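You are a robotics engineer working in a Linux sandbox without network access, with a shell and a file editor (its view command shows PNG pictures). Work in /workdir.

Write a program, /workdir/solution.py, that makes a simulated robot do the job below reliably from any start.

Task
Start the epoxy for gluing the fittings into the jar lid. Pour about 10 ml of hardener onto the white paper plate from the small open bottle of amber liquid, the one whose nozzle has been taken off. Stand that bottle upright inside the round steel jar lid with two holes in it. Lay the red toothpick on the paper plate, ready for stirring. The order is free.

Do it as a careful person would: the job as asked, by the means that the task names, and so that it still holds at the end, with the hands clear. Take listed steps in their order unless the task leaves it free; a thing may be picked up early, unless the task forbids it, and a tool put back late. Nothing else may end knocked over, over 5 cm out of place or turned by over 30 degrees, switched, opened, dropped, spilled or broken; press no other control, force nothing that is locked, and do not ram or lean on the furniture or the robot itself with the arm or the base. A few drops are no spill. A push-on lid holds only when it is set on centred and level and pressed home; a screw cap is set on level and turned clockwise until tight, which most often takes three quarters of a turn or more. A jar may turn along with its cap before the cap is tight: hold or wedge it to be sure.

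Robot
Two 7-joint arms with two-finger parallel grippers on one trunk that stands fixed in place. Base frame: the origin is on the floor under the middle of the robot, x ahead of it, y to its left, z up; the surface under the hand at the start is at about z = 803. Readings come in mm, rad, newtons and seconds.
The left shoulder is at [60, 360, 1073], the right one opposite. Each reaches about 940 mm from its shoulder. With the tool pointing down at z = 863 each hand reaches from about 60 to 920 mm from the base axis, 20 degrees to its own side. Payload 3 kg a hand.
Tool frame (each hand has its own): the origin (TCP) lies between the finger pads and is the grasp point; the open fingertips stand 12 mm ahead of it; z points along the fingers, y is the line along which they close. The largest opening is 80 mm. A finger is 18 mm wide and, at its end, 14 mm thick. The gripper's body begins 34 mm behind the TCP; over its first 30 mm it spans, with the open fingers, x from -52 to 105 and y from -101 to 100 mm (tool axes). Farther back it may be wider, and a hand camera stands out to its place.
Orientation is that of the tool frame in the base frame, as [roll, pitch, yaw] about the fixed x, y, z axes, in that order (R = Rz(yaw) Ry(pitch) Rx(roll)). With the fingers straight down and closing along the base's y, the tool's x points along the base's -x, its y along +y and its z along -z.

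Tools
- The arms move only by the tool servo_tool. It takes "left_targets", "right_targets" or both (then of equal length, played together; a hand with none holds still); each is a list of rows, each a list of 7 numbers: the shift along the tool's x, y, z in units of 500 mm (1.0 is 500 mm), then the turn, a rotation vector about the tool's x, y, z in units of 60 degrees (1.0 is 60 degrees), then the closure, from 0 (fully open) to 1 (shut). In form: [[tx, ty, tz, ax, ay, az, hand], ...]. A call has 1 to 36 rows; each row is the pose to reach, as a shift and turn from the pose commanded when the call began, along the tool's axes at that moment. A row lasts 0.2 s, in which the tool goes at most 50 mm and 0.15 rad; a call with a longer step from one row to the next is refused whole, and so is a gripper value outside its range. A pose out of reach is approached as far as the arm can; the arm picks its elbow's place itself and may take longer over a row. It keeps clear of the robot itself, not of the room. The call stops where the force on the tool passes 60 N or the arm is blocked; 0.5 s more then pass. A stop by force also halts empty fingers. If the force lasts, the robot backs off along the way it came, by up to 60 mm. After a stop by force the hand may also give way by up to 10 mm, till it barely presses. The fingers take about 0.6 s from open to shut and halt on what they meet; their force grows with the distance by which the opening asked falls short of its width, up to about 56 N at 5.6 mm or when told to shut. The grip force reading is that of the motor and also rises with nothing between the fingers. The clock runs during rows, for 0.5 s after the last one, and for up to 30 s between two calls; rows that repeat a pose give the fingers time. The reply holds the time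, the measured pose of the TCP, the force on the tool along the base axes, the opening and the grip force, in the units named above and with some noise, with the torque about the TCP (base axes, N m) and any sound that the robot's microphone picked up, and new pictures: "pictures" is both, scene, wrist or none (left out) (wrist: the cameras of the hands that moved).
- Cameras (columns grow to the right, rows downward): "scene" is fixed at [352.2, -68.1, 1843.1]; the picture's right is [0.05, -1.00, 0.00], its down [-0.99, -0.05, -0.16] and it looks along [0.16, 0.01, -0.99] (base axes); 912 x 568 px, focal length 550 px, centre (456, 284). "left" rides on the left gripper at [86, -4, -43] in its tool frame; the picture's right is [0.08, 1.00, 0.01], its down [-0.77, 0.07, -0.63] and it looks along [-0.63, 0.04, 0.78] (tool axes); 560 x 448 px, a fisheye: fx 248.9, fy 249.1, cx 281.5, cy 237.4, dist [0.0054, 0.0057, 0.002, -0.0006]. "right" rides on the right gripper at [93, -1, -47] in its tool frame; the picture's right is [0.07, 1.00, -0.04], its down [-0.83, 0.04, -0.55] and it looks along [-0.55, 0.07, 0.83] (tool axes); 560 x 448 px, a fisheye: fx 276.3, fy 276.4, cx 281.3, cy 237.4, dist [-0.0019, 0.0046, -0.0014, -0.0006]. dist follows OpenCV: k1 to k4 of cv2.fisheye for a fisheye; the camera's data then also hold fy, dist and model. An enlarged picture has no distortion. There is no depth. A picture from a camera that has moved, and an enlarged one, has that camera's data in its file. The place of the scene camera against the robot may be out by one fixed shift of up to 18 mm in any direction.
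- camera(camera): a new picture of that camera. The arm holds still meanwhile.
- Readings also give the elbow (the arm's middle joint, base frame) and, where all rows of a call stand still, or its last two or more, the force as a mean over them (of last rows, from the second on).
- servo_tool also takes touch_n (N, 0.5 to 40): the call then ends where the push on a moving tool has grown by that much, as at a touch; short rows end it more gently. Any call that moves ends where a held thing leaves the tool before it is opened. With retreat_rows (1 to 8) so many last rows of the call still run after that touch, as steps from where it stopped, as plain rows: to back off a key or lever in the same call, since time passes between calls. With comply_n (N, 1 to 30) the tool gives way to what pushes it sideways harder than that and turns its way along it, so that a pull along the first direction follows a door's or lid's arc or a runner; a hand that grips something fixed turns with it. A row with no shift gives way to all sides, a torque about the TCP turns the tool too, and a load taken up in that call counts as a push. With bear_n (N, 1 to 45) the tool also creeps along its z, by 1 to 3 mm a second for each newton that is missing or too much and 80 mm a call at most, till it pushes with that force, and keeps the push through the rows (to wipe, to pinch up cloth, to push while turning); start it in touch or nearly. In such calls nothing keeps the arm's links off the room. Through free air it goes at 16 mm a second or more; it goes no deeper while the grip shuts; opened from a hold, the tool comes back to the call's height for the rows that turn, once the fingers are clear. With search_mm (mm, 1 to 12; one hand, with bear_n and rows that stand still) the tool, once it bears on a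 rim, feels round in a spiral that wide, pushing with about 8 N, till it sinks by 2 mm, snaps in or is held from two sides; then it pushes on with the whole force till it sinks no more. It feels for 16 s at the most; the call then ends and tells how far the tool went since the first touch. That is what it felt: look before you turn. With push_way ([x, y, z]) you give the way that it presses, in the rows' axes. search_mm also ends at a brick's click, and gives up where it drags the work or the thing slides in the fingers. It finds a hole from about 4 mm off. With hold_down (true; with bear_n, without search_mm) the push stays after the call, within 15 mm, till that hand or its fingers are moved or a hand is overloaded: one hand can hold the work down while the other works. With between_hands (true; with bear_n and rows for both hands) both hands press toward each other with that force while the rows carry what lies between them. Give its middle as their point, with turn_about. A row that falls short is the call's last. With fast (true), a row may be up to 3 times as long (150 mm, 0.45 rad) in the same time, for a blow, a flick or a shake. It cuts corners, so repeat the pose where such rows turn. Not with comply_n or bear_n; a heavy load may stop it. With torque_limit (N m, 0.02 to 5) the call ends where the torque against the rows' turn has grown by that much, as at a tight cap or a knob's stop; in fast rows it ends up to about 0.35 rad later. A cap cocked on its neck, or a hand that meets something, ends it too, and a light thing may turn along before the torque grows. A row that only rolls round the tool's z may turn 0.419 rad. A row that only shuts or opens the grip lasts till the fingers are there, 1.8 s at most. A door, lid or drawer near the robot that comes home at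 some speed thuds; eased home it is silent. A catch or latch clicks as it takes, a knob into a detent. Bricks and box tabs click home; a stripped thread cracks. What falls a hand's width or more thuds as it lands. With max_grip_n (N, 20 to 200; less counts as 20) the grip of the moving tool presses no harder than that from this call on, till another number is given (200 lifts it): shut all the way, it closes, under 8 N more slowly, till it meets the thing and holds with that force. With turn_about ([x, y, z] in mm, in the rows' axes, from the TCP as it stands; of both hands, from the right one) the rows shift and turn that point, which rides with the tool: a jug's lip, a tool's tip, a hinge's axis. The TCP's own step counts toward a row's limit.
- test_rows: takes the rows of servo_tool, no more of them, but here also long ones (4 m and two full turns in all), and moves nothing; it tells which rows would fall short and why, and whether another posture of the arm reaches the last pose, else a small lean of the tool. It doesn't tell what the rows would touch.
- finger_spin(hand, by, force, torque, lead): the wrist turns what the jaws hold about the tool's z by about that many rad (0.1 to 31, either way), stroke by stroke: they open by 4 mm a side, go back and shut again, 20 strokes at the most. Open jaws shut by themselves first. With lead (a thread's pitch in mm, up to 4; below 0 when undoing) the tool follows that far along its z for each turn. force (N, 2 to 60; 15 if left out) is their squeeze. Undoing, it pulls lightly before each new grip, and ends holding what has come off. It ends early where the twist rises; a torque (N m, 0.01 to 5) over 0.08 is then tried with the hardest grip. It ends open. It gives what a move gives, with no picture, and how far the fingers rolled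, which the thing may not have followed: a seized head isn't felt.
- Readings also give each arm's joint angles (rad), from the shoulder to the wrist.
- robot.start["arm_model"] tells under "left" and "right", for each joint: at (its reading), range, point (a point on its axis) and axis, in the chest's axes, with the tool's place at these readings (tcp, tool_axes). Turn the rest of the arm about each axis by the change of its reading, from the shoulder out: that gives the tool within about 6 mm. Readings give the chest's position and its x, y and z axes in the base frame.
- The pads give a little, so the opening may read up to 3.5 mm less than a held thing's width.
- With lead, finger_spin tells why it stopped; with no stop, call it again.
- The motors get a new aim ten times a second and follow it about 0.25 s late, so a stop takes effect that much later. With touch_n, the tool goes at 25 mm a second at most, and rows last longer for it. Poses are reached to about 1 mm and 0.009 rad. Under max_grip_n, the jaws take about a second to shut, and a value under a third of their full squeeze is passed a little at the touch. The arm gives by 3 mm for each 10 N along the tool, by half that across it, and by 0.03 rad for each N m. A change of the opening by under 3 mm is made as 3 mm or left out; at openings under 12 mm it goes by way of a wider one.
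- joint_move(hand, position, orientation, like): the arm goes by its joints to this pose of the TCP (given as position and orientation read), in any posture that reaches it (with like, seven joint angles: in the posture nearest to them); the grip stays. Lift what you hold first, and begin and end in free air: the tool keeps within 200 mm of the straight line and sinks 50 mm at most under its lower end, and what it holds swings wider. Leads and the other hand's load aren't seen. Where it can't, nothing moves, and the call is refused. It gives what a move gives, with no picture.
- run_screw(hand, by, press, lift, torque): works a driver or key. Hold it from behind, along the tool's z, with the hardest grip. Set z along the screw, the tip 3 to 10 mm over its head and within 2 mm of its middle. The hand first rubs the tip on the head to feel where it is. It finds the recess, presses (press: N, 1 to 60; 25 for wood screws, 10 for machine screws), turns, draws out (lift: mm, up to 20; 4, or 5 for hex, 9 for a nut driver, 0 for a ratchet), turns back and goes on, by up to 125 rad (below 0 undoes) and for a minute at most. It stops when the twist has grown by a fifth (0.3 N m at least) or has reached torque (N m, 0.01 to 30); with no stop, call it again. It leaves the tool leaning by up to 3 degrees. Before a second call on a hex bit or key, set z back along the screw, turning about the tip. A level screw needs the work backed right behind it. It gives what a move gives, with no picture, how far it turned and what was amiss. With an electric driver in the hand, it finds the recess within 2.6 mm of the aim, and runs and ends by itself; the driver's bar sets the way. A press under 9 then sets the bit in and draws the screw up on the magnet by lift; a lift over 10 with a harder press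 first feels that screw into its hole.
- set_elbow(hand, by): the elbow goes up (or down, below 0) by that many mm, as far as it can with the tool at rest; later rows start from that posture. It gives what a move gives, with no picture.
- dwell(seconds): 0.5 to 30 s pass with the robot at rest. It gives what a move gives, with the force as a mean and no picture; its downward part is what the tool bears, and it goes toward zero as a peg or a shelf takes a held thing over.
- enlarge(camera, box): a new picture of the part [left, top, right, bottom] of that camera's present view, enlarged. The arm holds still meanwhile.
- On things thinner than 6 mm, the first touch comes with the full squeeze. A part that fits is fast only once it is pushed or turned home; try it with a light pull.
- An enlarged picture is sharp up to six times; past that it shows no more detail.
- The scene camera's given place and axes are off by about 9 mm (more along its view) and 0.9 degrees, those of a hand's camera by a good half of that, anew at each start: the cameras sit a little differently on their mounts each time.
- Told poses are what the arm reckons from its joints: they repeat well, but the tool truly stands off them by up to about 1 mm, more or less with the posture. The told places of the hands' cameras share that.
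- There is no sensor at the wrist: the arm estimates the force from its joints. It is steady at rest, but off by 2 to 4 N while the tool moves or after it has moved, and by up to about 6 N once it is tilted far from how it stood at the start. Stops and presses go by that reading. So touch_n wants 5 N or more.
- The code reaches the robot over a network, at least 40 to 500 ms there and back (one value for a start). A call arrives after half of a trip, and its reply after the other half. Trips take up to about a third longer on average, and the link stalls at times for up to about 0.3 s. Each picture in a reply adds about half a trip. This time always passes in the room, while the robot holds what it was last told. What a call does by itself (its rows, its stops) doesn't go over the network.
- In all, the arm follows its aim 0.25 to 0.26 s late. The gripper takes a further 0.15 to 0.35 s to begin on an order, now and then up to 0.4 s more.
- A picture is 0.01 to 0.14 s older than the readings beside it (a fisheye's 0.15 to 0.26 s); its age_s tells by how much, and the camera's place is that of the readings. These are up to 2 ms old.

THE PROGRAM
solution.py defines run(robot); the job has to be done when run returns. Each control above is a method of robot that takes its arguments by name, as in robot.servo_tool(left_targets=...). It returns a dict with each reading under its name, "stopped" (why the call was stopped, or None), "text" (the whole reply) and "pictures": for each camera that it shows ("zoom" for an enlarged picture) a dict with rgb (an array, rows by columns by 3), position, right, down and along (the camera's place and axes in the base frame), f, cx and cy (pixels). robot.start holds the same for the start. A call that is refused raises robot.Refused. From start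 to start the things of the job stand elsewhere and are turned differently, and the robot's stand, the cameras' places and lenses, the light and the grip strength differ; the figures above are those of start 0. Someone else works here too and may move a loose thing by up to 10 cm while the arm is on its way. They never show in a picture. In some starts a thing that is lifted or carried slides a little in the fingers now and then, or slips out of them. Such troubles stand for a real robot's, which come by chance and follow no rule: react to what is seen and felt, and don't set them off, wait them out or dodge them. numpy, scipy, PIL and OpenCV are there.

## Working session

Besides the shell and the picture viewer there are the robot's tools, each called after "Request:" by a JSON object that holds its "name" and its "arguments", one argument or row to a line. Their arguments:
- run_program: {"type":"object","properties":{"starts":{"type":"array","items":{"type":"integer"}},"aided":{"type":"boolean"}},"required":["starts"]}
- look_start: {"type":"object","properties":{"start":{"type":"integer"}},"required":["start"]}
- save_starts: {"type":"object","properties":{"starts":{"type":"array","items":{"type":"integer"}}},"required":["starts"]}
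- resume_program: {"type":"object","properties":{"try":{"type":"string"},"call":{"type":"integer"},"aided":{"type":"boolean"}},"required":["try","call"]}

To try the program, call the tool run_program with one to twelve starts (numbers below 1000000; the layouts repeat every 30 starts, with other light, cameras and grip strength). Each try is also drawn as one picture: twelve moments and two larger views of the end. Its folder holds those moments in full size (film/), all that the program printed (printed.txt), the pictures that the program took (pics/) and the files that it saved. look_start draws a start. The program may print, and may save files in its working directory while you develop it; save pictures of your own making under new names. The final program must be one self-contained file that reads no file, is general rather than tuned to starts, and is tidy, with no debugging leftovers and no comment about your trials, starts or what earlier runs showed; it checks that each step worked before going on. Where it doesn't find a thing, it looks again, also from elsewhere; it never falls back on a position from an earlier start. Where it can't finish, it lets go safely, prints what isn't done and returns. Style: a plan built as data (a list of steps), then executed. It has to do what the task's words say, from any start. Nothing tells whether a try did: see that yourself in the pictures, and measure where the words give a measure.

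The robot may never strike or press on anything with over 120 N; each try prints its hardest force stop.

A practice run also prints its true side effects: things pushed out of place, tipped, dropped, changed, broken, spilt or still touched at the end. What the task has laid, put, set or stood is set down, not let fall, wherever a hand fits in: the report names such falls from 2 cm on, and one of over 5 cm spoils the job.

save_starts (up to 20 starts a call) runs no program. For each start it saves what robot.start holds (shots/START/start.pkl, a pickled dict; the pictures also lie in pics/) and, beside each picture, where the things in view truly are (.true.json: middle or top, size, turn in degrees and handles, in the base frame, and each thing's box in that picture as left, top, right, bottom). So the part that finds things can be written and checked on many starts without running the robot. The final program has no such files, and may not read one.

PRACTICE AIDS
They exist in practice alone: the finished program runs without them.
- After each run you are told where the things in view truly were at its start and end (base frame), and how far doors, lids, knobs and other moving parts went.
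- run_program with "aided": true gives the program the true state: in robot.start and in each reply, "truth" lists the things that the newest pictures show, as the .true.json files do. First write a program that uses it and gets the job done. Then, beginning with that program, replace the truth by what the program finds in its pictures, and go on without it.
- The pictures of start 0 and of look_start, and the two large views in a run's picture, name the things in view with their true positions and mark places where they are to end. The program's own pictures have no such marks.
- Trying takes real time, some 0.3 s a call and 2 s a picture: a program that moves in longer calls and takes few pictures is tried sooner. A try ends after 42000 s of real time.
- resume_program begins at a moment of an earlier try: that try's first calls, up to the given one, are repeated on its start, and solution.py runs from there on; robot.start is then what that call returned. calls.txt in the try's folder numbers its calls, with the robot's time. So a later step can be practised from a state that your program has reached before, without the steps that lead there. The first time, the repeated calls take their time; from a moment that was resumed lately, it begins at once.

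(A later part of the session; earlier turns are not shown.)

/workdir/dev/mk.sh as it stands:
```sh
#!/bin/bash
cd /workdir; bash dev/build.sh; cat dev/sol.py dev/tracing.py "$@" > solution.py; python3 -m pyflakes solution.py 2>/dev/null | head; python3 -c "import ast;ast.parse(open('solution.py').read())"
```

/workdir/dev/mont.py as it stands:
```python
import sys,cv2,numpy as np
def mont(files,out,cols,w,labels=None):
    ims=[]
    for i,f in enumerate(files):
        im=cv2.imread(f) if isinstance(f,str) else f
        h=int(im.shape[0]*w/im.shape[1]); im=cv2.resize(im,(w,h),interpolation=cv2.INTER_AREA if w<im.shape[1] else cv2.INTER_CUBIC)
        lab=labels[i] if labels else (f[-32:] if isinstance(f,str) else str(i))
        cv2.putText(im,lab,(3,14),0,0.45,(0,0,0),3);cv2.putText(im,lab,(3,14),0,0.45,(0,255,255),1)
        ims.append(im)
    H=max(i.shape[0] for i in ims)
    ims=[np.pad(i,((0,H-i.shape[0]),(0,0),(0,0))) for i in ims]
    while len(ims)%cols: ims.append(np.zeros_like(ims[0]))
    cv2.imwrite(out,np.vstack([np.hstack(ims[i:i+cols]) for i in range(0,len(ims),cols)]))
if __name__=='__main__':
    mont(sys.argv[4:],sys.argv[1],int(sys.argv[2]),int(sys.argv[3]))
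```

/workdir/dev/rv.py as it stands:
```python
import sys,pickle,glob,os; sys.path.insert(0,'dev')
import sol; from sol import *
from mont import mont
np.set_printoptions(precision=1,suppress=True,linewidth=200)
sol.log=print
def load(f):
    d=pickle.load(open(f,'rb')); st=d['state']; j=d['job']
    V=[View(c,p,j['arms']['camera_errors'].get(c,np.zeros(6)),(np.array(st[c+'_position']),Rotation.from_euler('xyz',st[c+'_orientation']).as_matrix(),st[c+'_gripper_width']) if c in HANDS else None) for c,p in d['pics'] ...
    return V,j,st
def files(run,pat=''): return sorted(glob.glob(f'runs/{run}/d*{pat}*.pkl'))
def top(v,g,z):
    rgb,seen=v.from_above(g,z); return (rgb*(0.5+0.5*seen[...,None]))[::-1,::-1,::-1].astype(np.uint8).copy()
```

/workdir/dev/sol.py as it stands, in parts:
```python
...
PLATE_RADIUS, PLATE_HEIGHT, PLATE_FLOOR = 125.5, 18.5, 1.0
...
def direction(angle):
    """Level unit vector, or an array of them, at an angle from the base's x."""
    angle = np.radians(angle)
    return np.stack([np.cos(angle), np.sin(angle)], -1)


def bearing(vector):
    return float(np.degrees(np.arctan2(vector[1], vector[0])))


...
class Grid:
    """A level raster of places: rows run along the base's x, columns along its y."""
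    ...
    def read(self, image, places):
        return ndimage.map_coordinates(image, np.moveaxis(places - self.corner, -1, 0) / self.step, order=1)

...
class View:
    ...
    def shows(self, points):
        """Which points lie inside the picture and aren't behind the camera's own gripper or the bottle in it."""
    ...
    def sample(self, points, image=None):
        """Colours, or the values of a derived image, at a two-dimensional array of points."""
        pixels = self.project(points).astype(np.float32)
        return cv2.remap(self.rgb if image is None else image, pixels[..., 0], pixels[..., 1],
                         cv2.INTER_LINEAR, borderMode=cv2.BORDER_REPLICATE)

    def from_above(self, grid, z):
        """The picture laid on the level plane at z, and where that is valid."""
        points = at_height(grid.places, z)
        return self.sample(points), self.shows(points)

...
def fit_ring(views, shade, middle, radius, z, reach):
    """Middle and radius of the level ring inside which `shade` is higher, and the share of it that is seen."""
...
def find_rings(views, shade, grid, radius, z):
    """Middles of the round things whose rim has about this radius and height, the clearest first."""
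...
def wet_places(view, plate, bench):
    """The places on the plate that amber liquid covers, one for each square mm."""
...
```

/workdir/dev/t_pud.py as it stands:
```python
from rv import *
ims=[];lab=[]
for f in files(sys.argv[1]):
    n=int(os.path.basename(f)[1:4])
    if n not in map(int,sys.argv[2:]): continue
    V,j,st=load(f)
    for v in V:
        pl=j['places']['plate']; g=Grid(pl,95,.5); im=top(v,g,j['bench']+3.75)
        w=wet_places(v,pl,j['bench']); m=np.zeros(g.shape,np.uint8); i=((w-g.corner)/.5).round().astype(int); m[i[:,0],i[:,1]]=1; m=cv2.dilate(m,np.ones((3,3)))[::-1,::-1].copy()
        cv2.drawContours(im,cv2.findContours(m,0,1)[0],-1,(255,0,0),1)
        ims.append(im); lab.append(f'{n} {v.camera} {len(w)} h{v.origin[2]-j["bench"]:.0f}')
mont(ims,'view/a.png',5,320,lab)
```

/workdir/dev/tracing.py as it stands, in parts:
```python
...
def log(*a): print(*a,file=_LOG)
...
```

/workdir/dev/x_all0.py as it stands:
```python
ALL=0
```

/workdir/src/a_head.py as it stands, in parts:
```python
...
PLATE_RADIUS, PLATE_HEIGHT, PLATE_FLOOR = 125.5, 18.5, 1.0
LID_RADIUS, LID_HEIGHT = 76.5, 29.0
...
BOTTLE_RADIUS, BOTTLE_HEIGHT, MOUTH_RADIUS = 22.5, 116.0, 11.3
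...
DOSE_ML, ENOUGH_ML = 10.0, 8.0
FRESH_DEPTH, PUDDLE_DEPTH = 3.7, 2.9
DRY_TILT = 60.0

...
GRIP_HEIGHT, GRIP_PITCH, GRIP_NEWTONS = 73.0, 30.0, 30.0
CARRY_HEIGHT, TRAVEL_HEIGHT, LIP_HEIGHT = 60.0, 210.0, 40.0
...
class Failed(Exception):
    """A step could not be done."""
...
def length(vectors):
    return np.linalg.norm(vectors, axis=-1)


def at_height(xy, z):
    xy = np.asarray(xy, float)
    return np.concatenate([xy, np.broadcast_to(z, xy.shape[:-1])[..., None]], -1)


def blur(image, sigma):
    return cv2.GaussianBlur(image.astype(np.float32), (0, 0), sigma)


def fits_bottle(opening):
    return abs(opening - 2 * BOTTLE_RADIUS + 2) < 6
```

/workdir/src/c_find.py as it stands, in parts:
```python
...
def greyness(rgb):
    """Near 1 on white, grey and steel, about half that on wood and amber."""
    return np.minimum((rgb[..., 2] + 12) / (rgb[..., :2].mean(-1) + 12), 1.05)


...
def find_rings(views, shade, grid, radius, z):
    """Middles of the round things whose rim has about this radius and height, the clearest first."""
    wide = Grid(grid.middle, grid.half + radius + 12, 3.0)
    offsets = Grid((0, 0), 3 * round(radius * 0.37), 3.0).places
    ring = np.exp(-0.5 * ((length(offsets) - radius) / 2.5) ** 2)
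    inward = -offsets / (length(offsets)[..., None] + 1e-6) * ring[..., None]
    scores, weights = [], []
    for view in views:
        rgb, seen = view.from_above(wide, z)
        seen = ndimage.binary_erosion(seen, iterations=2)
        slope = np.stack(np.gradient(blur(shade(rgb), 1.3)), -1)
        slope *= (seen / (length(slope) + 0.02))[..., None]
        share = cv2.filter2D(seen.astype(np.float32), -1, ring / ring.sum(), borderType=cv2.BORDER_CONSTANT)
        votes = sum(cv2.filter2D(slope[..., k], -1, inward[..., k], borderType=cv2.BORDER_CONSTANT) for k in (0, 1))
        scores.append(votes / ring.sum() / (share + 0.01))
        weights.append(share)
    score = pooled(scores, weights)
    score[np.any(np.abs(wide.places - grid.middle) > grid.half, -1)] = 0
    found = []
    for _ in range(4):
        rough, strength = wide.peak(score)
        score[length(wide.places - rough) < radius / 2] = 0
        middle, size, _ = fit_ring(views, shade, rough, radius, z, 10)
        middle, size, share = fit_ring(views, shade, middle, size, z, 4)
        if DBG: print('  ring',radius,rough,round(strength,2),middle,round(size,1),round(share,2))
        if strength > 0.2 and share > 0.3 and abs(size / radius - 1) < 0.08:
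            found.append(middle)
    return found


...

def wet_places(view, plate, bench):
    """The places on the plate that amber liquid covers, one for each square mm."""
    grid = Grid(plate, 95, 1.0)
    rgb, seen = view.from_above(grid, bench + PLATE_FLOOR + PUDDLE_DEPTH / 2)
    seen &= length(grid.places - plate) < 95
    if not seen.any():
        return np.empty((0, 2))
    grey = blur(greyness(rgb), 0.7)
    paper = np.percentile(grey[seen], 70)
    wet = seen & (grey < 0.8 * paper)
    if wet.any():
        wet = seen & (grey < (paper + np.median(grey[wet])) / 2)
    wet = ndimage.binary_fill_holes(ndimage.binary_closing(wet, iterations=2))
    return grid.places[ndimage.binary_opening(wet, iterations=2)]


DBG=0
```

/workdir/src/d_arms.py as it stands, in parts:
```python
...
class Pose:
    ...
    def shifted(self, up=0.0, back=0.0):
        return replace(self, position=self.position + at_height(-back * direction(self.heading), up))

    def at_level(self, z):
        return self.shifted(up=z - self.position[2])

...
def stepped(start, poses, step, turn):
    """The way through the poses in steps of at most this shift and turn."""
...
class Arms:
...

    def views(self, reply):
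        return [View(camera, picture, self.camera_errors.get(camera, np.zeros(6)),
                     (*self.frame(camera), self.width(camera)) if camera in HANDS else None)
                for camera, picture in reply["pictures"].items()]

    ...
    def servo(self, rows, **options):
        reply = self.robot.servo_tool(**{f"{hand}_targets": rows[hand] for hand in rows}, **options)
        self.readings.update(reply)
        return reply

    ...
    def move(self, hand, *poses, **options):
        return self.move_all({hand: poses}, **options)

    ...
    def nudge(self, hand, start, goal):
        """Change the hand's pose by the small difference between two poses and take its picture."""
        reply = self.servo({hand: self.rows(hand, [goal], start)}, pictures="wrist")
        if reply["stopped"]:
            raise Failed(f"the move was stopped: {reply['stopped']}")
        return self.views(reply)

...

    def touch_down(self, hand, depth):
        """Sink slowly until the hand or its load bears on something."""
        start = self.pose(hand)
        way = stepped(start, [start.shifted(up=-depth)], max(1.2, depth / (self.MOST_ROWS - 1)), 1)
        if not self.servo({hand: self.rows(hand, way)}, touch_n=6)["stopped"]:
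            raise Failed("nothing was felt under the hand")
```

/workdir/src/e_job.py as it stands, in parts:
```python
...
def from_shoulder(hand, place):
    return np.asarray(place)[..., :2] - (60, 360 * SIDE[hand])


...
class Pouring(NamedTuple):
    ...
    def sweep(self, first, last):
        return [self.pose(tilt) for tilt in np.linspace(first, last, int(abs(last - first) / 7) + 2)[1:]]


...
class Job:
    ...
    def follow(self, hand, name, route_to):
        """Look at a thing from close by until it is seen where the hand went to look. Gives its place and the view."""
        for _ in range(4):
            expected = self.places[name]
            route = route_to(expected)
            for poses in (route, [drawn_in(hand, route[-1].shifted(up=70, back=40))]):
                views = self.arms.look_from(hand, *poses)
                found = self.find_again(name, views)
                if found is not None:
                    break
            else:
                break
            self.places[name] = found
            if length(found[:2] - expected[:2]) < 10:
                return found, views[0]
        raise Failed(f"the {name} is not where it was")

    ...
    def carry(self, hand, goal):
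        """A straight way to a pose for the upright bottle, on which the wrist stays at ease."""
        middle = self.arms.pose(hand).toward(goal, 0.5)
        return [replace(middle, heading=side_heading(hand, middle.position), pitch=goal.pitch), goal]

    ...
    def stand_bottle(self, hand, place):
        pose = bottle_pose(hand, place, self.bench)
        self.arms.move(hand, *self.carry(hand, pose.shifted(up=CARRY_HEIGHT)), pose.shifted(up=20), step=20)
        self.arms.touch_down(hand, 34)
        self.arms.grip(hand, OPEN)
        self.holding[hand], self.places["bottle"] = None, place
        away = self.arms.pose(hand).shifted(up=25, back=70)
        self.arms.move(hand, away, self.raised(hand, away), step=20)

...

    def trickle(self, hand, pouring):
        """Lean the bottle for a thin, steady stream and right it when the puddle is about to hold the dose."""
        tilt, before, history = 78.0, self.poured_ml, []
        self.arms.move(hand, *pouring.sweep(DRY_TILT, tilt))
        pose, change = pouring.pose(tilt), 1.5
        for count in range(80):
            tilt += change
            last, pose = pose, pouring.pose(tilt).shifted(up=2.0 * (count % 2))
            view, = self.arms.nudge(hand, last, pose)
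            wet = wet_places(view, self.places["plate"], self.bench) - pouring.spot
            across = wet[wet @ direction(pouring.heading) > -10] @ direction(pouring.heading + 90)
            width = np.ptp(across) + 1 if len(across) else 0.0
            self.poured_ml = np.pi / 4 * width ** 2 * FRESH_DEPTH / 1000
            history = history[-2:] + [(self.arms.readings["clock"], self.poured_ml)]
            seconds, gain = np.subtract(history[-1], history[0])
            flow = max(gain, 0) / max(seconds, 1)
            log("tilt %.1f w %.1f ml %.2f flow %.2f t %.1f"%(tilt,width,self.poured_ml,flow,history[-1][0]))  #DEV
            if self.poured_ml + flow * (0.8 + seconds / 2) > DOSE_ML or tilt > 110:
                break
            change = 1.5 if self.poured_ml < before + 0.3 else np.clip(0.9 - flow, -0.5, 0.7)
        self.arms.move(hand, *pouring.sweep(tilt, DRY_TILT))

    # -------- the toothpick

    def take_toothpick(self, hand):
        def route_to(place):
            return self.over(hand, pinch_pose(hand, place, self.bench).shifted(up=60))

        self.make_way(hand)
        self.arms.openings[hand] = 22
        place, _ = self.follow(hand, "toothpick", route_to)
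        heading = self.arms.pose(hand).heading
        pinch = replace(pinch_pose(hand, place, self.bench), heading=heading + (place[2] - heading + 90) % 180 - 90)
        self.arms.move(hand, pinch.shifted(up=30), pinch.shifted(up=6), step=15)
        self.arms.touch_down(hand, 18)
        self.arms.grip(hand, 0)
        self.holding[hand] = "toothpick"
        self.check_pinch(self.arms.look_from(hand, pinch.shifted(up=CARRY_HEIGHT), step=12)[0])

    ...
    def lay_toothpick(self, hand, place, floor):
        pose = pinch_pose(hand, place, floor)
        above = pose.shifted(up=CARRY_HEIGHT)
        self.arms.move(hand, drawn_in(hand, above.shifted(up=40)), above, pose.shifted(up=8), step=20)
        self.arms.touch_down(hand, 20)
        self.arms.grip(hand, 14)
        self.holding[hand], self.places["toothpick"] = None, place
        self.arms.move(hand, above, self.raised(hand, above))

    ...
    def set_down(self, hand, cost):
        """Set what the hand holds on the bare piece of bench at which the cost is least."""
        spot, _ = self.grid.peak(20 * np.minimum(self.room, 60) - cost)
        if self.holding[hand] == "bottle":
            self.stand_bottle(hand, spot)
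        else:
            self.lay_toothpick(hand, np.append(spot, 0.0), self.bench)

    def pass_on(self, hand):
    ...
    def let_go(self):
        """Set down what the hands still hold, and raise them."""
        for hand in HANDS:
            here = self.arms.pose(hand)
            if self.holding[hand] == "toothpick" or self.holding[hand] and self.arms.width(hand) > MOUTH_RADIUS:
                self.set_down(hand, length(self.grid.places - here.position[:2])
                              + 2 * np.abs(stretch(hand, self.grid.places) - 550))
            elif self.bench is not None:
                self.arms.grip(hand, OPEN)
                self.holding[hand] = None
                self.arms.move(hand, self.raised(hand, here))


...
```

Request:
{"name": "run_program", "arguments": {
  "starts": [100,102,103],
  "aided": true
}}

```text
start 100: the program ran to its end; ended at 146 s after 51 calls; force stops 0; side effects: hardener tipped; spilled 57 ml or g; hardener is still touched; something was spilt; picture: runs/019_start100/film.png
truly, at the start (base frame, mm): epoxy hardener bottle middle [430.0, 137.0, 854.0], turned 95.0 degrees; paper plate middle [723.0, 5.0, 806.0], turned -103.0 degrees; steel jar lid middle [527.0, -379.0, 811.0], turned 76.0 degrees; red toothpick middle [569.0, 17.0, 797.0], turned 60.0 degrees; hardener nozzle middle [586.0, 303.0, 817.0], turned -93.0 degrees; hardener tip cap middle [584.0, 281.0, 807.0], turned -93.0 degrees; blue toothpick middle [739.0, 370.0, 797.0], turned -48.0 degrees; brass ball valve middle [811.0, 260.0, 804.0], turned -93.0 degrees; red valve lever middle [822.0, 247.0, 809.0], turned to 24.0 degrees (shut 90.0, open 0.0); green toothpick middle [735.0, 421.0, 797.0], turned -140.0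 degrees; blue shop towel middle [755.0, -319.0, 807.0], its own corners [[696.0, -256.0, 799.0], [692.0, -267.0, 804.0], [676.0, -276.0, 805.0], [697.0, -256.0, 814.0]], 29% lying open; resin tip cap middle [934.0, 49.0, 935.0], turned -68.0 degrees; wooden mixing stick middle [784.0, -161.0, 797.0], turned -3.0 degrees; resin nozzle middle [934.0, 49.0, 921.0], turned -68.0 degrees
truly, at the end (base frame, mm): 
truly, parts that move: red valve lever turns from 90 (shut) to 0 (open) degrees: 24 at the start, 24 to 24 on the way, 24 at the end
t 1.2 area 2961; t 6.1 area 2968; t 15.0 area 2984; t 38.2 area 2964;

start 102: the program ran to its end; ended at 161 s after 48 calls; force stops 0; side effects: hardener tipped; spilled 65 ml or g; hardener is still touched; something was spilt; picture: runs/019_start102/film.png
truly, at the start (base frame, mm): epoxy hardener bottle middle [427.0, 433.0, 853.0], turned 146.0 degrees; paper plate middle [494.0, -74.0, 805.0], turned -70.0 degrees; steel jar lid middle [733.0, 93.0, 810.0], turned 131.0 degrees; red toothpick middle [572.0, 189.0, 796.0], turned 111.0 degrees; hardener nozzle middle [520.0, 384.0, 816.0], turned -86.0 degrees; hardener tip cap middle [522.0, 361.0, 807.0], turned -86.0 degrees; green toothpick middle [631.0, 450.0, 796.0], turned -49.0 degrees; blue toothpick middle [690.0, 475.0, 796.0], turned -71.0 degrees; brass ball valve middle [749.0, 372.0, 803.0], turned -86.0 degrees
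truly, at the end (base frame, mm): epoxy hardener bottle middle [575.0, 345.0, 919.0], turned 153.0 degrees; paper plate middle [494.0, -74.0, 805.0], turned -70.0 degrees; steel jar lid middle [733.0, 93.0, 810.0], turned 131.0 degrees; red toothpick middle [572.0, 189.0, 796.0], turned 111.0 degrees; hardener tip cap middle [522.0, 361.0, 807.0], turned -86.0 degrees; hardener nozzle middle [520.0, 384.0, 816.0], turned -86.0 degrees; brass ball valve middle [749.0, 372.0, 803.0], turned -86.0 degrees; red valve lever middle [762.0, 360.0, 808.0], turned to 24.0 degrees (shut 90.0, open 0.0); air hose coupler middle [857.0, 383.0, 806.0], turned -32.0 degrees; hand brush middle [700.0, -613.0, 813.0], turned -136.0 degrees; vacuum gauge middle [963.0, 308.0, 814.0], turned -152.0 degrees
truly, parts that move: red valve lever turns from 90 (shut) to 0 (open) degrees: 24 at the start, 24 to 24 on the way, 24 at the end
t 1.6 area 3182; t 7.5 area 3174; t 17.4 area 3176; t 42.3 area 3478;

start 103: the program ran to its end; ended at 154 s after 52 calls; force stops 0; side effects: hardener tipped; spilled 49 ml or g; hardener is still touched; something was spilt; picture: runs/019_start103/film.png
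truly, at the start (base frame, mm): 
truly, at the end (base frame, mm): 
truly, parts that move: red valve lever turns from 90 (shut) to 0 (open) degrees: 24 at the start, 24 to 24 on the way, 24 at the end
t 1.4 area 3238; t 6.7 area 3266; t 16.0 area 3275; t 39.8 area 3261;
```

```bash
cd /workdir && paste <(grep -E "^tilt" runs/019_start100/log.txt) <(grep -E "^tilt" runs/019_start102/log.txt) <(grep -E "^tilt" runs/019_start103/log.txt) | sed 's/tilt //g;s/flow //g'
```

```text
79.5 w 0.0 ml 0.00 0.00 t 43.4	79.5 w 0.0 ml 0.00 0.00 t 46.6	79.5 w 0.0 ml 0.00 0.00 t 44.4
81.0 w 0.0 ml 0.00 0.00 t 44.3	81.0 w 0.0 ml 0.00 0.00 t 48.1	81.0 w 0.0 ml 0.00 0.00 t 45.7
82.5 w 0.0 ml 0.00 0.00 t 45.3	82.5 w 0.0 ml 0.00 0.00 t 49.6	82.5 w 0.0 ml 0.00 0.00 t 46.8
84.0 w 0.0 ml 0.00 0.00 t 46.2	84.0 w 0.0 ml 0.00 0.00 t 51.1	84.0 w 0.0 ml 0.00 0.00 t 48.0
85.5 w 0.0 ml 0.00 0.00 t 47.1	85.5 w 0.0 ml 0.00 0.00 t 52.5	85.5 w 0.0 ml 0.00 0.00 t 49.1
87.0 w 0.0 ml 0.00 0.00 t 48.0	87.0 w 0.0 ml 0.00 0.00 t 54.0	87.0 w 0.0 ml 0.00 0.00 t 50.2
88.5 w 0.0 ml 0.00 0.00 t 48.8	88.5 w 9.8 ml 0.28 0.09 t 55.5	88.5 w 0.0 ml 0.00 0.00 t 51.5
90.0 w 0.0 ml 0.00 0.00 t 49.7	90.0 w 20.1 ml 1.17 0.40 t 56.9	90.0 w 0.0 ml 0.00 0.00 t 52.6
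91.5 w 11.3 ml 0.37 0.21 t 50.6	90.5 w 28.7 ml 2.39 0.73 t 58.4	91.5 w 8.2 ml 0.19 0.08 t 53.8
92.2 w 19.0 ml 1.04 0.58 t 51.5	90.7 w 35.3 ml 3.62 0.82 t 59.9	93.0 w 18.8 ml 1.03 0.45 t 54.9
92.5 w 26.3 ml 2.01 0.91 t 52.4	90.8 w 39.7 ml 4.59 0.76 t 61.3	93.5 w 26.0 ml 1.96 0.80 t 56.0
92.5 w 32.5 ml 3.08 1.13 t 53.3	90.9 w 44.6 ml 5.78 0.74 t 62.8	93.5 w 30.9 ml 2.77 0.76 t 57.2
92.3 w 39.6 ml 4.55 1.34 t 54.3	91.1 w 49.0 ml 6.98 0.83 t 64.2	93.7 w 38.6 ml 4.33 0.95 t 58.5
91.8 w 45.5 ml 6.02 1.47 t 55.3	91.1 w 54.3 ml 8.58 0.97 t 65.7	93.6 w 43.0 ml 5.38 1.09 t 59.6
91.3 w 48.5 ml 6.83 1.20 t 56.2		93.5 w 47.2 ml 6.48 0.94 t 60.8
91.0 w 52.2 ml 7.92 1.12 t 57.0		93.4 w 51.5 ml 7.71 1.01 t 61.9
90.8 w 55.8 ml 9.05 1.31 t 57.9		93.3 w 53.6 ml 8.35 0.85 t 63.0
		93.4 w 58.4 ml 9.92 0.96 t 64.2
```

```bash
cd /workdir && cat > dev/t_tab.py <<'E'
import sys; sys.path.insert(0,'dev')
from rv import *
ims=[];lab=[]
for r,ml in (('018_start100',69),('018_start102',77),('018_start103',62),('019_start100',57),('019_start102',65),('019_start103',49)):
    V,j,st=load(files(r)[-1]); v=V[0]; V2,_,st2=load(files(r)[-2]); 
    tcp,ax,_=v.hand
    sh=lambda rgb:-np.log((rgb[...,2]+12)/(rgb[...,0]+12))
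    best=None
    for R in range(60,100,4):
        g=Grid(tcp,60,3.)
        for m in find_rings(V,sh,g,R,j['bench']+1)[:1]:
            f=fit_ring(V,sh,m,R,j['bench']+1,6)
            if best is None or f[2]>best[2]: best=f
    print(r,ml,best,'depth %.2f'%(ml*1000/np.pi/best[1]**2))
E
python3 dev/t_tab.py; cd dev; cd ..; python3 -c "
import sys;sys.path.insert(0,'dev');import glob,os
fs=sorted(glob.glob('runs/019_start102/d*measure*'))[1:]
sys.argv=['','019_start102']+[os.path.basename(f)[1:4] for f in fs];exec(open('dev/t_pud.py').read())"
```

```text
018_start100 69 (array([ 560.3, -617.8]), np.float64(74.46085166317958), 0.9583333333333334) depth 3.96
018_start102 77 (array([560.8, 301.7]), np.float64(78.73921058590469), 0.8416666666666667) depth 3.95
018_start103 62 (array([ 561.6, -162. ]), np.float64(71.3906544930777), 0.95) depth 3.87
019_start100 57 (array([ 558.8, -618.2]), np.float64(67.3365724797352), 0.9833333333333333) depth 4.00
019_start102 65 (array([557. , 302.4]), np.float64(67.58511878140418), 0.6666666666666666) depth 4.53
019_start103 49 (array([ 562.9, -163.6]), np.float64(63.400684850918026), 0.95) depth 3.88
```

View /workdir/view/a.png

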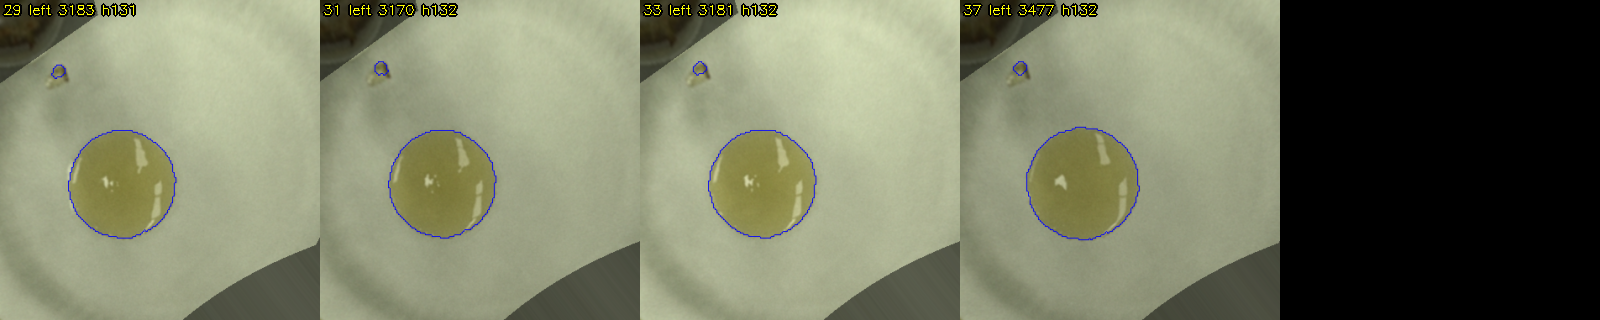

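```bash
cd /workdir && cat > dev/t_tr.py <<'E'
import sys; sys.path.insert(0,'dev')
from rv import *
for r in sys.argv[1:]:
    print(r)
    for f in files(r,'trickle')[::2]:
        V,j,st=load(f); v=V[0]; pl=j['places']['plate']
        m,R,sh=fit_ring(V,whiteness,pl,PLATE_RADIUS,j['bench']+PLATE_HEIGHT,12)
        tcp,ax,_=v.hand; h=bearing(ax[:,1])+90
        w=wet_places(v,pl,j['bench'])
        rows=np.bincount(((w-pl)@direction(h)+100).astype(int),minlength=200).astype(float)
        print('  ',m-pl,'%.1f %.2f'%(R,sh),'w %.1f'%ndimage.uniform_filter1d(rows,11).max(),len(w))
E
python3 dev/t_tr.py 019_start100 019_start102 019_start103
```

```text
019_start100
   [0.4 3.2] 121.4 0.38 w 0.0 0
   [0.4 3.9] 122.7 0.37 w 0.0 0
   [0.9 3.4] 122.8 0.36 w 0.0 0
   [3.6 2.1] 122.0 0.33 w 0.0 0
   [0.4 4.6] 118.1 0.36 w 9.3 238
   [-0.6  3.9] 116.6 0.34 w 25.3 1020
   [-2.9  7.5] 120.9 0.33 w 38.6 1707
   [-1.   4.6] 117.2 0.34 w 47.5 1958
   [-0.9  6. ] 120.0 0.35 w 55.0 2588
019_start102
   [-0.9 -2.2] 123.7 0.30 w 0.0 0
   [-0.6 -2.9] 123.9 0.29 w 0.0 0
   [-2.2 -2.2] 119.7 0.29 w 0.0 0
   [ 0.8 -0.7] 120.3 0.28 w 6.7 74
   [-0.7 -1.9] 120.0 0.28 w 27.1 1078
   [-3.3 -2.4] 118.0 0.28 w 38.3 2062
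   [ 1.1 -6.7] 123.3 0.25 w 47.9 2589
019_start103
   [ 0.7 -1.3] 122.2 0.37 w 0.0 0
   [ 1.1 -2.1] 121.3 0.35 w 0.0 0
   [ 0.6 -2.2] 120.6 0.33 w 0.0 0
   [ 0.  -3.1] 121.2 0.33 w 0.0 0
   [-2.2 -2.8] 118.0 0.26 w 6.1 203
   [-1.2  1.6] 127.2 0.16 w 25.1 1140
   [0. 0.] 125.5 0.00 w 37.8 1631
   [0.3 0.4] 124.0 0.20 w 46.6 2448
   [-1.8  0.7] 122.1 0.21 w 53.0 2515
```

```bash
cd /workdir && python3 - <<'E'
def sub(p,*pairs):
    s=open(p).read()
    for a,b in pairs:
        if isinstance(a,tuple): a=s[s.index(a[0]):s.index(a[1])] if a[1] else s[s.index(a[0]):]
        assert s.count(a)==1,(p,a[:60],s.count(a))
        s=s.replace(a,b)
    open(p,'w').write(s)
open('dev/sub.py','w').write('''def sub(p,*pairs):
    s=open(p).read()
    for a,b in pairs:
        if isinstance(a,tuple): a=s[s.index(a[0]):s.index(a[1])] if a[1] else s[s.index(a[0]):]
        assert s.count(a)==1,(p,a[:60],s.count(a))
        s=s.replace(a,b)
    open(p,'w').write(s)
''')
sub('src/a_head.py',("FRESH_DEPTH, PUDDLE_DEPTH = 3.7, 2.9\nDRY_TILT = 60.0","FLOW_ML_PER_SECOND, AFTERFLOW_SECONDS = 0.8, 1.0\nPUDDLE_DEPTH = 3.9\nDRY_TILT, FIRST_TILT, LAST_TILT = 60.0, 76.0, 112.0"))
sub('src/c_find.py',(("def wet_places","DBG=0"),'''def wet_places(view, plate, bench):
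    """The places on the plate that the largest patch of amber liquid covers, one for each square mm."""
    grid = Grid(plate, 100, 1.0)
    rgb, seen = view.from_above(grid, bench + PLATE_FLOOR + PUDDLE_DEPTH / 2)
    seen &= length(grid.places - plate) < 100
    if not seen.any():
        return np.empty((0, 2))
    grey = blur(greyness(rgb), 0.7)
    paper = np.percentile(grey[seen], 70)
    wet = seen & (grey < 0.8 * paper)
    if wet.any():
        wet = seen & (grey < (paper + np.median(grey[wet])) / 2)
    wet = ndimage.binary_fill_holes(ndimage.binary_closing(wet, iterations=2))
    labels, _ = ndimage.label(ndimage.binary_opening(wet, iterations=2))
    return grid.places[labels == 1 + np.bincount(labels.ravel(), minlength=2)[1:].argmax()]


def growing_ml(view, plate, bench, heading):
    """What the round puddle holds, judged by its width alone because the stream hides a part of it."""
    rows = (wet_places(view, plate, bench) - plate) @ direction(heading)
    width = ndimage.uniform_filter1d(np.histogram(rows, 200, (-100, 100))[0].astype(float), 11).max()
    return np.pi / 4 * width ** 2 * PUDDLE_DEPTH / 1000


def paper_surrounds(view, spot, bench):
    points = at_height(spot + 48 * direction(np.arange(0, 360, 5))[None], bench + PLATE_FLOOR)
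    grey = greyness(view.sample(points))[view.shows(points)]
    return grey.size > 0 and np.percentile(grey, 25) > 0.72


'''))
sub('src/d_arms.py',(("    def touch_down",None),'''    def touch_down(self, hand, z):
        """Sink slowly until the hand or its load bears on something. A touch above z counts only if it repeats."""
        last_touch = np.inf
        for _ in range(5):
            start = self.pose(hand)
            way = stepped(start, [start.at_level(z - 14)], 1.2, 1)[:self.MOST_ROWS]
            if self.servo({hand: self.rows(hand, way)}, touch_n=6)["stopped"]:
                level = self.pose(hand).position[2]
                if level < z + 3 or abs(level - last_touch) < 2:
                    return level
                last_touch = level
        raise Failed("nothing was felt under the hand")


'''),('''    def views(self, reply):''','''    def squeezes(self, hand):
        return self.readings[f"{hand}_grasp_force"] > 5 and self.width(hand) > MOUTH_RADIUS

    def views(self, reply):'''))
sub('src/e_job.py',(("    def trickle","    # -------- the toothpick"),'''    def trickle(self, hand, pouring):
        """Lean the bottle for a thin, steady stream and right it when the puddle is about to hold the dose."""
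        tilt, change, record = FIRST_TILT, 1.0, []
        self.arms.move(hand, *pouring.sweep(DRY_TILT, tilt))
        pose = pouring.pose(tilt)
        while tilt < LAST_TILT and len(record) < 80:
            tilt += change
            last, pose = pose, pouring.pose(tilt).shifted(up=2.0 * (len(record) % 2))
            view, = self.arms.nudge(hand, last, pose)
            ml = growing_ml(view, self.places["plate"], self.bench, pouring.heading)
            record.append((self.arms.readings["clock"], ml))
            period, gain = np.diff(record[-3:], axis=0).mean(0) if len(record) > 1 else (1.0, 0.0)
            flow = max(gain, 0) / period
            log("tilt %.1f ml %.2f flow %.2f t %.1f"%(tilt,ml,flow,record[-1][0]), paper_surrounds(view, pouring.spot, self.bench))  #DEV
            if (ml + flow * (AFTERFLOW_SECONDS + 1.5 * period) > DOSE_ML
                    or not paper_surrounds(view, pouring.spot, self.bench)):
                break
            rate = 1.0 if ml < record[0][1] + 0.2 else np.clip(0.8 * (FLOW_ML_PER_SECOND - flow), -1.0, 0.5)
            change = rate * min(period, 2.0)
        self.arms.move(hand, *pouring.sweep(tilt, DRY_TILT))

'''),
('''        self.arms.move(hand, *self.carry(hand, pose.shifted(up=CARRY_HEIGHT)), pose.shifted(up=20), step=20)
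        self.arms.touch_down(hand, 34)
''','''        self.arms.move(hand, *self.carry(hand, pose.shifted(up=CARRY_HEIGHT)), step=20)
        level = self.arms.touch_down(hand, pose.position[2])
        log('touch', level - pose.position[2])  #DEV
'''),
("self.arms.touch_down(hand, 18)","self.arms.touch_down(hand, pinch.position[2])"),
("self.arms.touch_down(hand, 20)","self.arms.touch_down(hand, pose.position[2])"),
('''self.holding[hand] == "toothpick" or self.holding[hand] and self.arms.width(hand) > MOUTH_RADIUS:''','''self.holding[hand] == "toothpick" or self.holding[hand] and self.arms.squeezes(hand):'''),
("for _ in range(4):\n        if not execute","for _ in range(8):\n        if not execute"))
E
bash dev/build.sh; cat > dev/t_pap.py <<'E'
import sys; sys.path.insert(0,'dev')
from rv import *
for d in sorted(glob.glob('runs/'+sys.argv[1])):
    o=[]
    for f in (files(os.path.basename(d),'trickle')[::3]+files(os.path.basename(d),'measure')[:1]):
        try: V,j,st=load(f)
        except Exception: continue
        v=V[0]; pl=j['places']['plate']; arm=from_shoulder(v.camera,pl); spot=pl-25*arm/length(arm)
        points = at_height(spot + 48 * direction(np.arange(0, 360, 5))[None], j['bench'] + PLATE_FLOOR)
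        g=greyness(v.sample(points))[v.shows(points)]; o.append('%.2f'%np.percentile(g,25))
    if o:
        points = at_height(pl + 160 * direction(np.arange(0, 360, 5))[None], j['bench']); g=greyness(v.sample(points))[v.shows(points)]
        print(d,*o,'wood %.2f'%np.median(g))
E
python3 dev/t_pap.py '01[79]_*'; bash dev/mk.sh dev/x_dump.py dev/x_all0.py
```

```text
runs/017_start13 0.89 wood 0.39
runs/017_start18 0.77 wood 0.40
runs/017_start2 0.86 wood 0.33
runs/017_start21 0.97 wood 0.39
runs/017_start22 0.98 wood 0.52
runs/017_start23 0.94 wood 0.65
runs/017_start24 0.94 wood 0.42
runs/017_start26 0.88 wood 0.55
runs/017_start27 0.90 wood 0.53
runs/017_start38 0.94 wood 0.59
runs/019_start100 0.85 0.85 0.85 0.85 0.85 0.85 0.85 wood 0.52
runs/019_start102 0.83 0.84 0.83 0.83 0.83 0.85 wood 0.50
runs/019_start103 0.88 0.87 0.87 0.87 0.87 0.87 0.88 wood 0.55
```

```bash
cd /workdir && python3 - <<'E'
import sys; sys.path.insert(0,'dev')
from sub import sub
sub('src/c_find.py',("np.percentile(grey, 25) > 0.72","np.percentile(grey, 25) > 0.85 * np.percentile(grey, 95)"))
E
bash dev/mk.sh dev/x_dump.py dev/x_all0.py
```

```text
(no output)
```

Request:
{"name": "run_program", "arguments": {
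  "starts": [100,102,103],
  "aided": true
}}

```text
start 100: the program ran to its end; ended at 156 s after 60 calls; force stops 0; side effects: hardener tipped; spilled 59 ml or g; hardener is still touched; something was spilt; picture: runs/020_start100/film.png
truly, at the start (base frame, mm): epoxy hardener bottle middle [430.0, 137.0, 854.0], turned 95.0 degrees; paper plate middle [723.0, 5.0, 806.0], turned -103.0 degrees; steel jar lid middle [527.0, -379.0, 811.0], turned 76.0 degrees; red toothpick middle [569.0, 17.0, 797.0], turned 60.0 degrees; hardener nozzle middle [586.0, 303.0, 817.0], turned -93.0 degrees; hardener tip cap middle [584.0, 281.0, 807.0], turned -93.0 degrees; blue toothpick middle [739.0, 370.0, 797.0], turned -48.0 degrees; brass ball valve middle [811.0, 260.0, 804.0], turned -93.0 degrees; red valve lever middle [822.0, 247.0, 809.0], turned to 24.0 degrees (shut 90.0, open 0.0); green toothpick middle [735.0, 421.0, 797.0], turned -140.0 degrees; blue shop towel middle [755.0, -319.0, 807.0], its own corners [[696.0, -256.0, 799.0], [692.0, -267.0, 804.0], [676.0, -276.0, 805.0], [697.0, -256.0, 814.0]], 29% lying open; resin tip cap middle [934.0, 49.0, 935.0], turned -68.0 degrees; wooden mixing stick middle [784.0, -161.0, 797.0], turned -3.0 degrees; resin nozzle middle [934.0, 49.0, 921.0], turned -68.0 degrees
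truly, at the end (base frame, mm): 
truly, parts that move: red valve lever turns from 90 (shut) to 0 (open) degrees: 24 at the start, 24 to 24 on the way, 24 at the end
t 1.2 area 2854; t 6.1 area 2863; t 15.0 area 2974; t 38.1 area 3174;

start 102: the program ran to its end; ended at 166 s after 50 calls; force stops 0; side effects: hardener tipped; spilled 66 ml or g; hardener is still touched; something was spilt; picture: runs/020_start102/film.png
truly, at the start (base frame, mm): epoxy hardener bottle middle [427.0, 433.0, 853.0], turned 146.0 degrees; paper plate middle [494.0, -74.0, 805.0], turned -70.0 degrees; steel jar lid middle [733.0, 93.0, 810.0], turned 131.0 degrees; red toothpick middle [572.0, 189.0, 796.0], turned 111.0 degrees; hardener nozzle middle [520.0, 384.0, 816.0], turned -86.0 degrees; hardener tip cap middle [522.0, 361.0, 807.0], turned -86.0 degrees; green toothpick middle [631.0, 450.0, 796.0], turned -49.0 degrees; blue toothpick middle [690.0, 475.0, 796.0], turned -71.0 degrees; brass ball valve middle [749.0, 372.0, 803.0], turned -86.0 degrees
truly, at the end (base frame, mm): epoxy hardener bottle middle [581.0, 349.0, 919.0], turned 154.0 degrees; paper plate middle [494.0, -74.0, 805.0], turned -70.0 degrees; steel jar lid middle [733.0, 93.0, 810.0], turned 131.0 degrees; red toothpick middle [572.0, 189.0, 796.0], turned 111.0 degrees; hardener tip cap middle [522.0, 361.0, 807.0], turned -86.0 degrees; hardener nozzle middle [520.0, 384.0, 816.0], turned -86.0 degrees; brass ball valve middle [749.0, 372.0, 803.0], turned -86.0 degrees; red valve lever middle [762.0, 360.0, 808.0], turned to 24.0 degrees (shut 90.0, open 0.0); air hose coupler middle [857.0, 383.0, 806.0], turned -32.0 degrees; hand brush middle [700.0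, -613.0, 813.0], turned -136.0 degrees; vacuum gauge middle [963.0, 308.0, 814.0], turned -152.0 degrees; sandpaper scrap middle [569.0, 767.0, 796.0], its own corners [[528.0, 761.0, 795.0], [565.0, 725.0, 800.0], [611.0, 773.0, 797.0], [573.0, 808.0, 797.0]], 100% lying open
truly, parts that move: red valve lever turns from 90 (shut) to 0 (open) degrees: 24 at the start, 24 to 24 on the way, 24 at the end
t 1.7 area 2976; t 7.6 area 3335; t 17.6 area 3332; t 42.5 area 3322;

start 103: the program ran to its end; ended at 161 s after 57 calls; force stops 0; side effects: hardener tipped; spilled 52 ml or g; hardener is still touched; something was spilt; picture: runs/020_start103/film.png
truly, at the start (base frame, mm): 
truly, at the end (base frame, mm): 
truly, parts that move: red valve lever turns from 90 (shut) to 0 (open) degrees: 24 at the start, 24 to 24 on the way, 24 at the end
t 1.4 area 2885; t 6.7 area 2921; t 16.0 area 2907; t 40.2 area 2910;
```

```bash
cd /workdir && paste <(grep -E "^tilt" runs/020_start100/log.txt| grep -v "ml 0.00") <(grep -E "^tilt" runs/020_start102/log.txt| grep -v "ml 0.00") <(grep -E "^tilt" runs/020_start103/log.txt| grep -v "ml 0.00") | sed 's/tilt //g;s/flow //g;s/True//g'
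```

```text
88.8 ml 0.15 0.08 t 57.2 	88.5 ml 0.25 0.08 t 60.4 	90.4 ml 0.23 0.10 t 60.2 
89.7 ml 0.55 0.31 t 58.1 	89.3 ml 1.13 0.38 t 61.9 	91.0 ml 0.32 0.14 t 61.3 
90.1 ml 1.14 0.55 t 59.0 	89.8 ml 1.19 0.31 t 63.4 	91.6 ml 0.91 0.31 t 62.4 
90.2 ml 0.96 0.23 t 59.9 	90.4 ml 3.67 0.85 t 64.9 	92.0 ml 1.67 0.62 t 63.5 
90.6 ml 2.74 0.89 t 60.8 	90.3 ml 4.40 1.07 t 66.4 	92.1 ml 2.77 0.85 t 64.6 
90.6 ml 3.54 1.43 t 61.7 	90.0 ml 5.78 0.73 t 67.8 	92.1 ml 3.54 0.81 t 65.8 
90.1 ml 4.23 0.83 t 62.6 	90.1 ml 6.87 0.85 t 69.3 	92.1 ml 4.86 0.91 t 66.9 
90.1 ml 4.92 0.77 t 63.5 	90.0 ml 8.20 0.80 t 70.8 	92.0 ml 5.81 1.03 t 68.0 
90.1 ml 5.78 0.86 t 64.4 		91.8 ml 6.20 0.59 t 69.2 
90.1 ml 6.13 0.71 t 65.2 		92.0 ml 7.71 0.79 t 70.4 
90.1 ml 7.08 0.72 t 66.2 		92.0 ml 8.05 0.80 t 71.5 
90.2 ml 7.71 0.88 t 67.0 		
90.1 ml 8.49 0.82 t 67.9 		
```

```bash
cd /workdir && python3 - <<'E'
import sys; sys.path.insert(0,'dev')
from sub import sub
sub('src/a_head.py',("PUDDLE_DEPTH = 3.9","GROWING_DEPTH, PUDDLE_DEPTH = 4.0, 3.55"))
sub('src/c_find.py',("width ** 2 * PUDDLE_DEPTH","width ** 2 * GROWING_DEPTH"))
sub('src/e_job.py',("record[-3:]","record[-4:]"),
('''        log('touch', level - pose.position[2])  #DEV
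''','''        log('touch', level - pose.position[2])  #DEV
        if level - pose.position[2] > 0.8 * LID_HEIGHT and fits_bottle(self.arms.width(hand)):
            raise Failed("something is in the way under the bottle")
'''),
('''        if self.holding[hand] == "bottle":
            self.stand_bottle(hand, spot)
''','''        if self.holding[hand] == "bottle":
            lifted = self.arms.pose(hand).at_level(self.bench + GRIP_HEIGHT + CARRY_HEIGHT)
            self.arms.move(hand, replace(lifted, pitch=GRIP_PITCH))
            self.stand_bottle(hand, spot)
'''))
E
bash dev/mk.sh
cat > dev/sum.py <<'E'
import sys,glob,re
for d in sorted(glob.glob('runs/'+sys.argv[1]+'_*'),key=lambda d:int(d.split('start')[1])):
    try: L=open(d+'/log.txt').read().split('\n')
    except Exception: continue
    o=[]
    for l in L:
        w=l.split()
        if not w: continue
        if w[0] in('mouth','held','touch'): o.append('%s %.2f'%(w[0],float(w[1])))
        elif w[:2]==['=','measure_puddle']: o.append('ml '+w[-1]+('' if w[2]=='True' else ' MOVED'))
        elif 'FAILED' in l: o.append(l[:130])
        elif w[0]=='moved': o.append(l)
        elif w[0]=='survey': o.append('S')
    print(d[5:],*o,sep=' | ')
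E
python3 - <<'E'
import sys; sys.path.insert(0,'/workdir/dev')
from sub import sub
sub('/workdir/src/e_job.py',('''                if found is not None:
                    break
''','''                if found is None or length(found[:2] - expected[:2]) > 6: log('moved', name, None if found is None else found[:2] - expected[:2])  #DEV
                if found is not None:
                    break
'''))
E
bash dev/mk.sh
```

```text
(no output)
```

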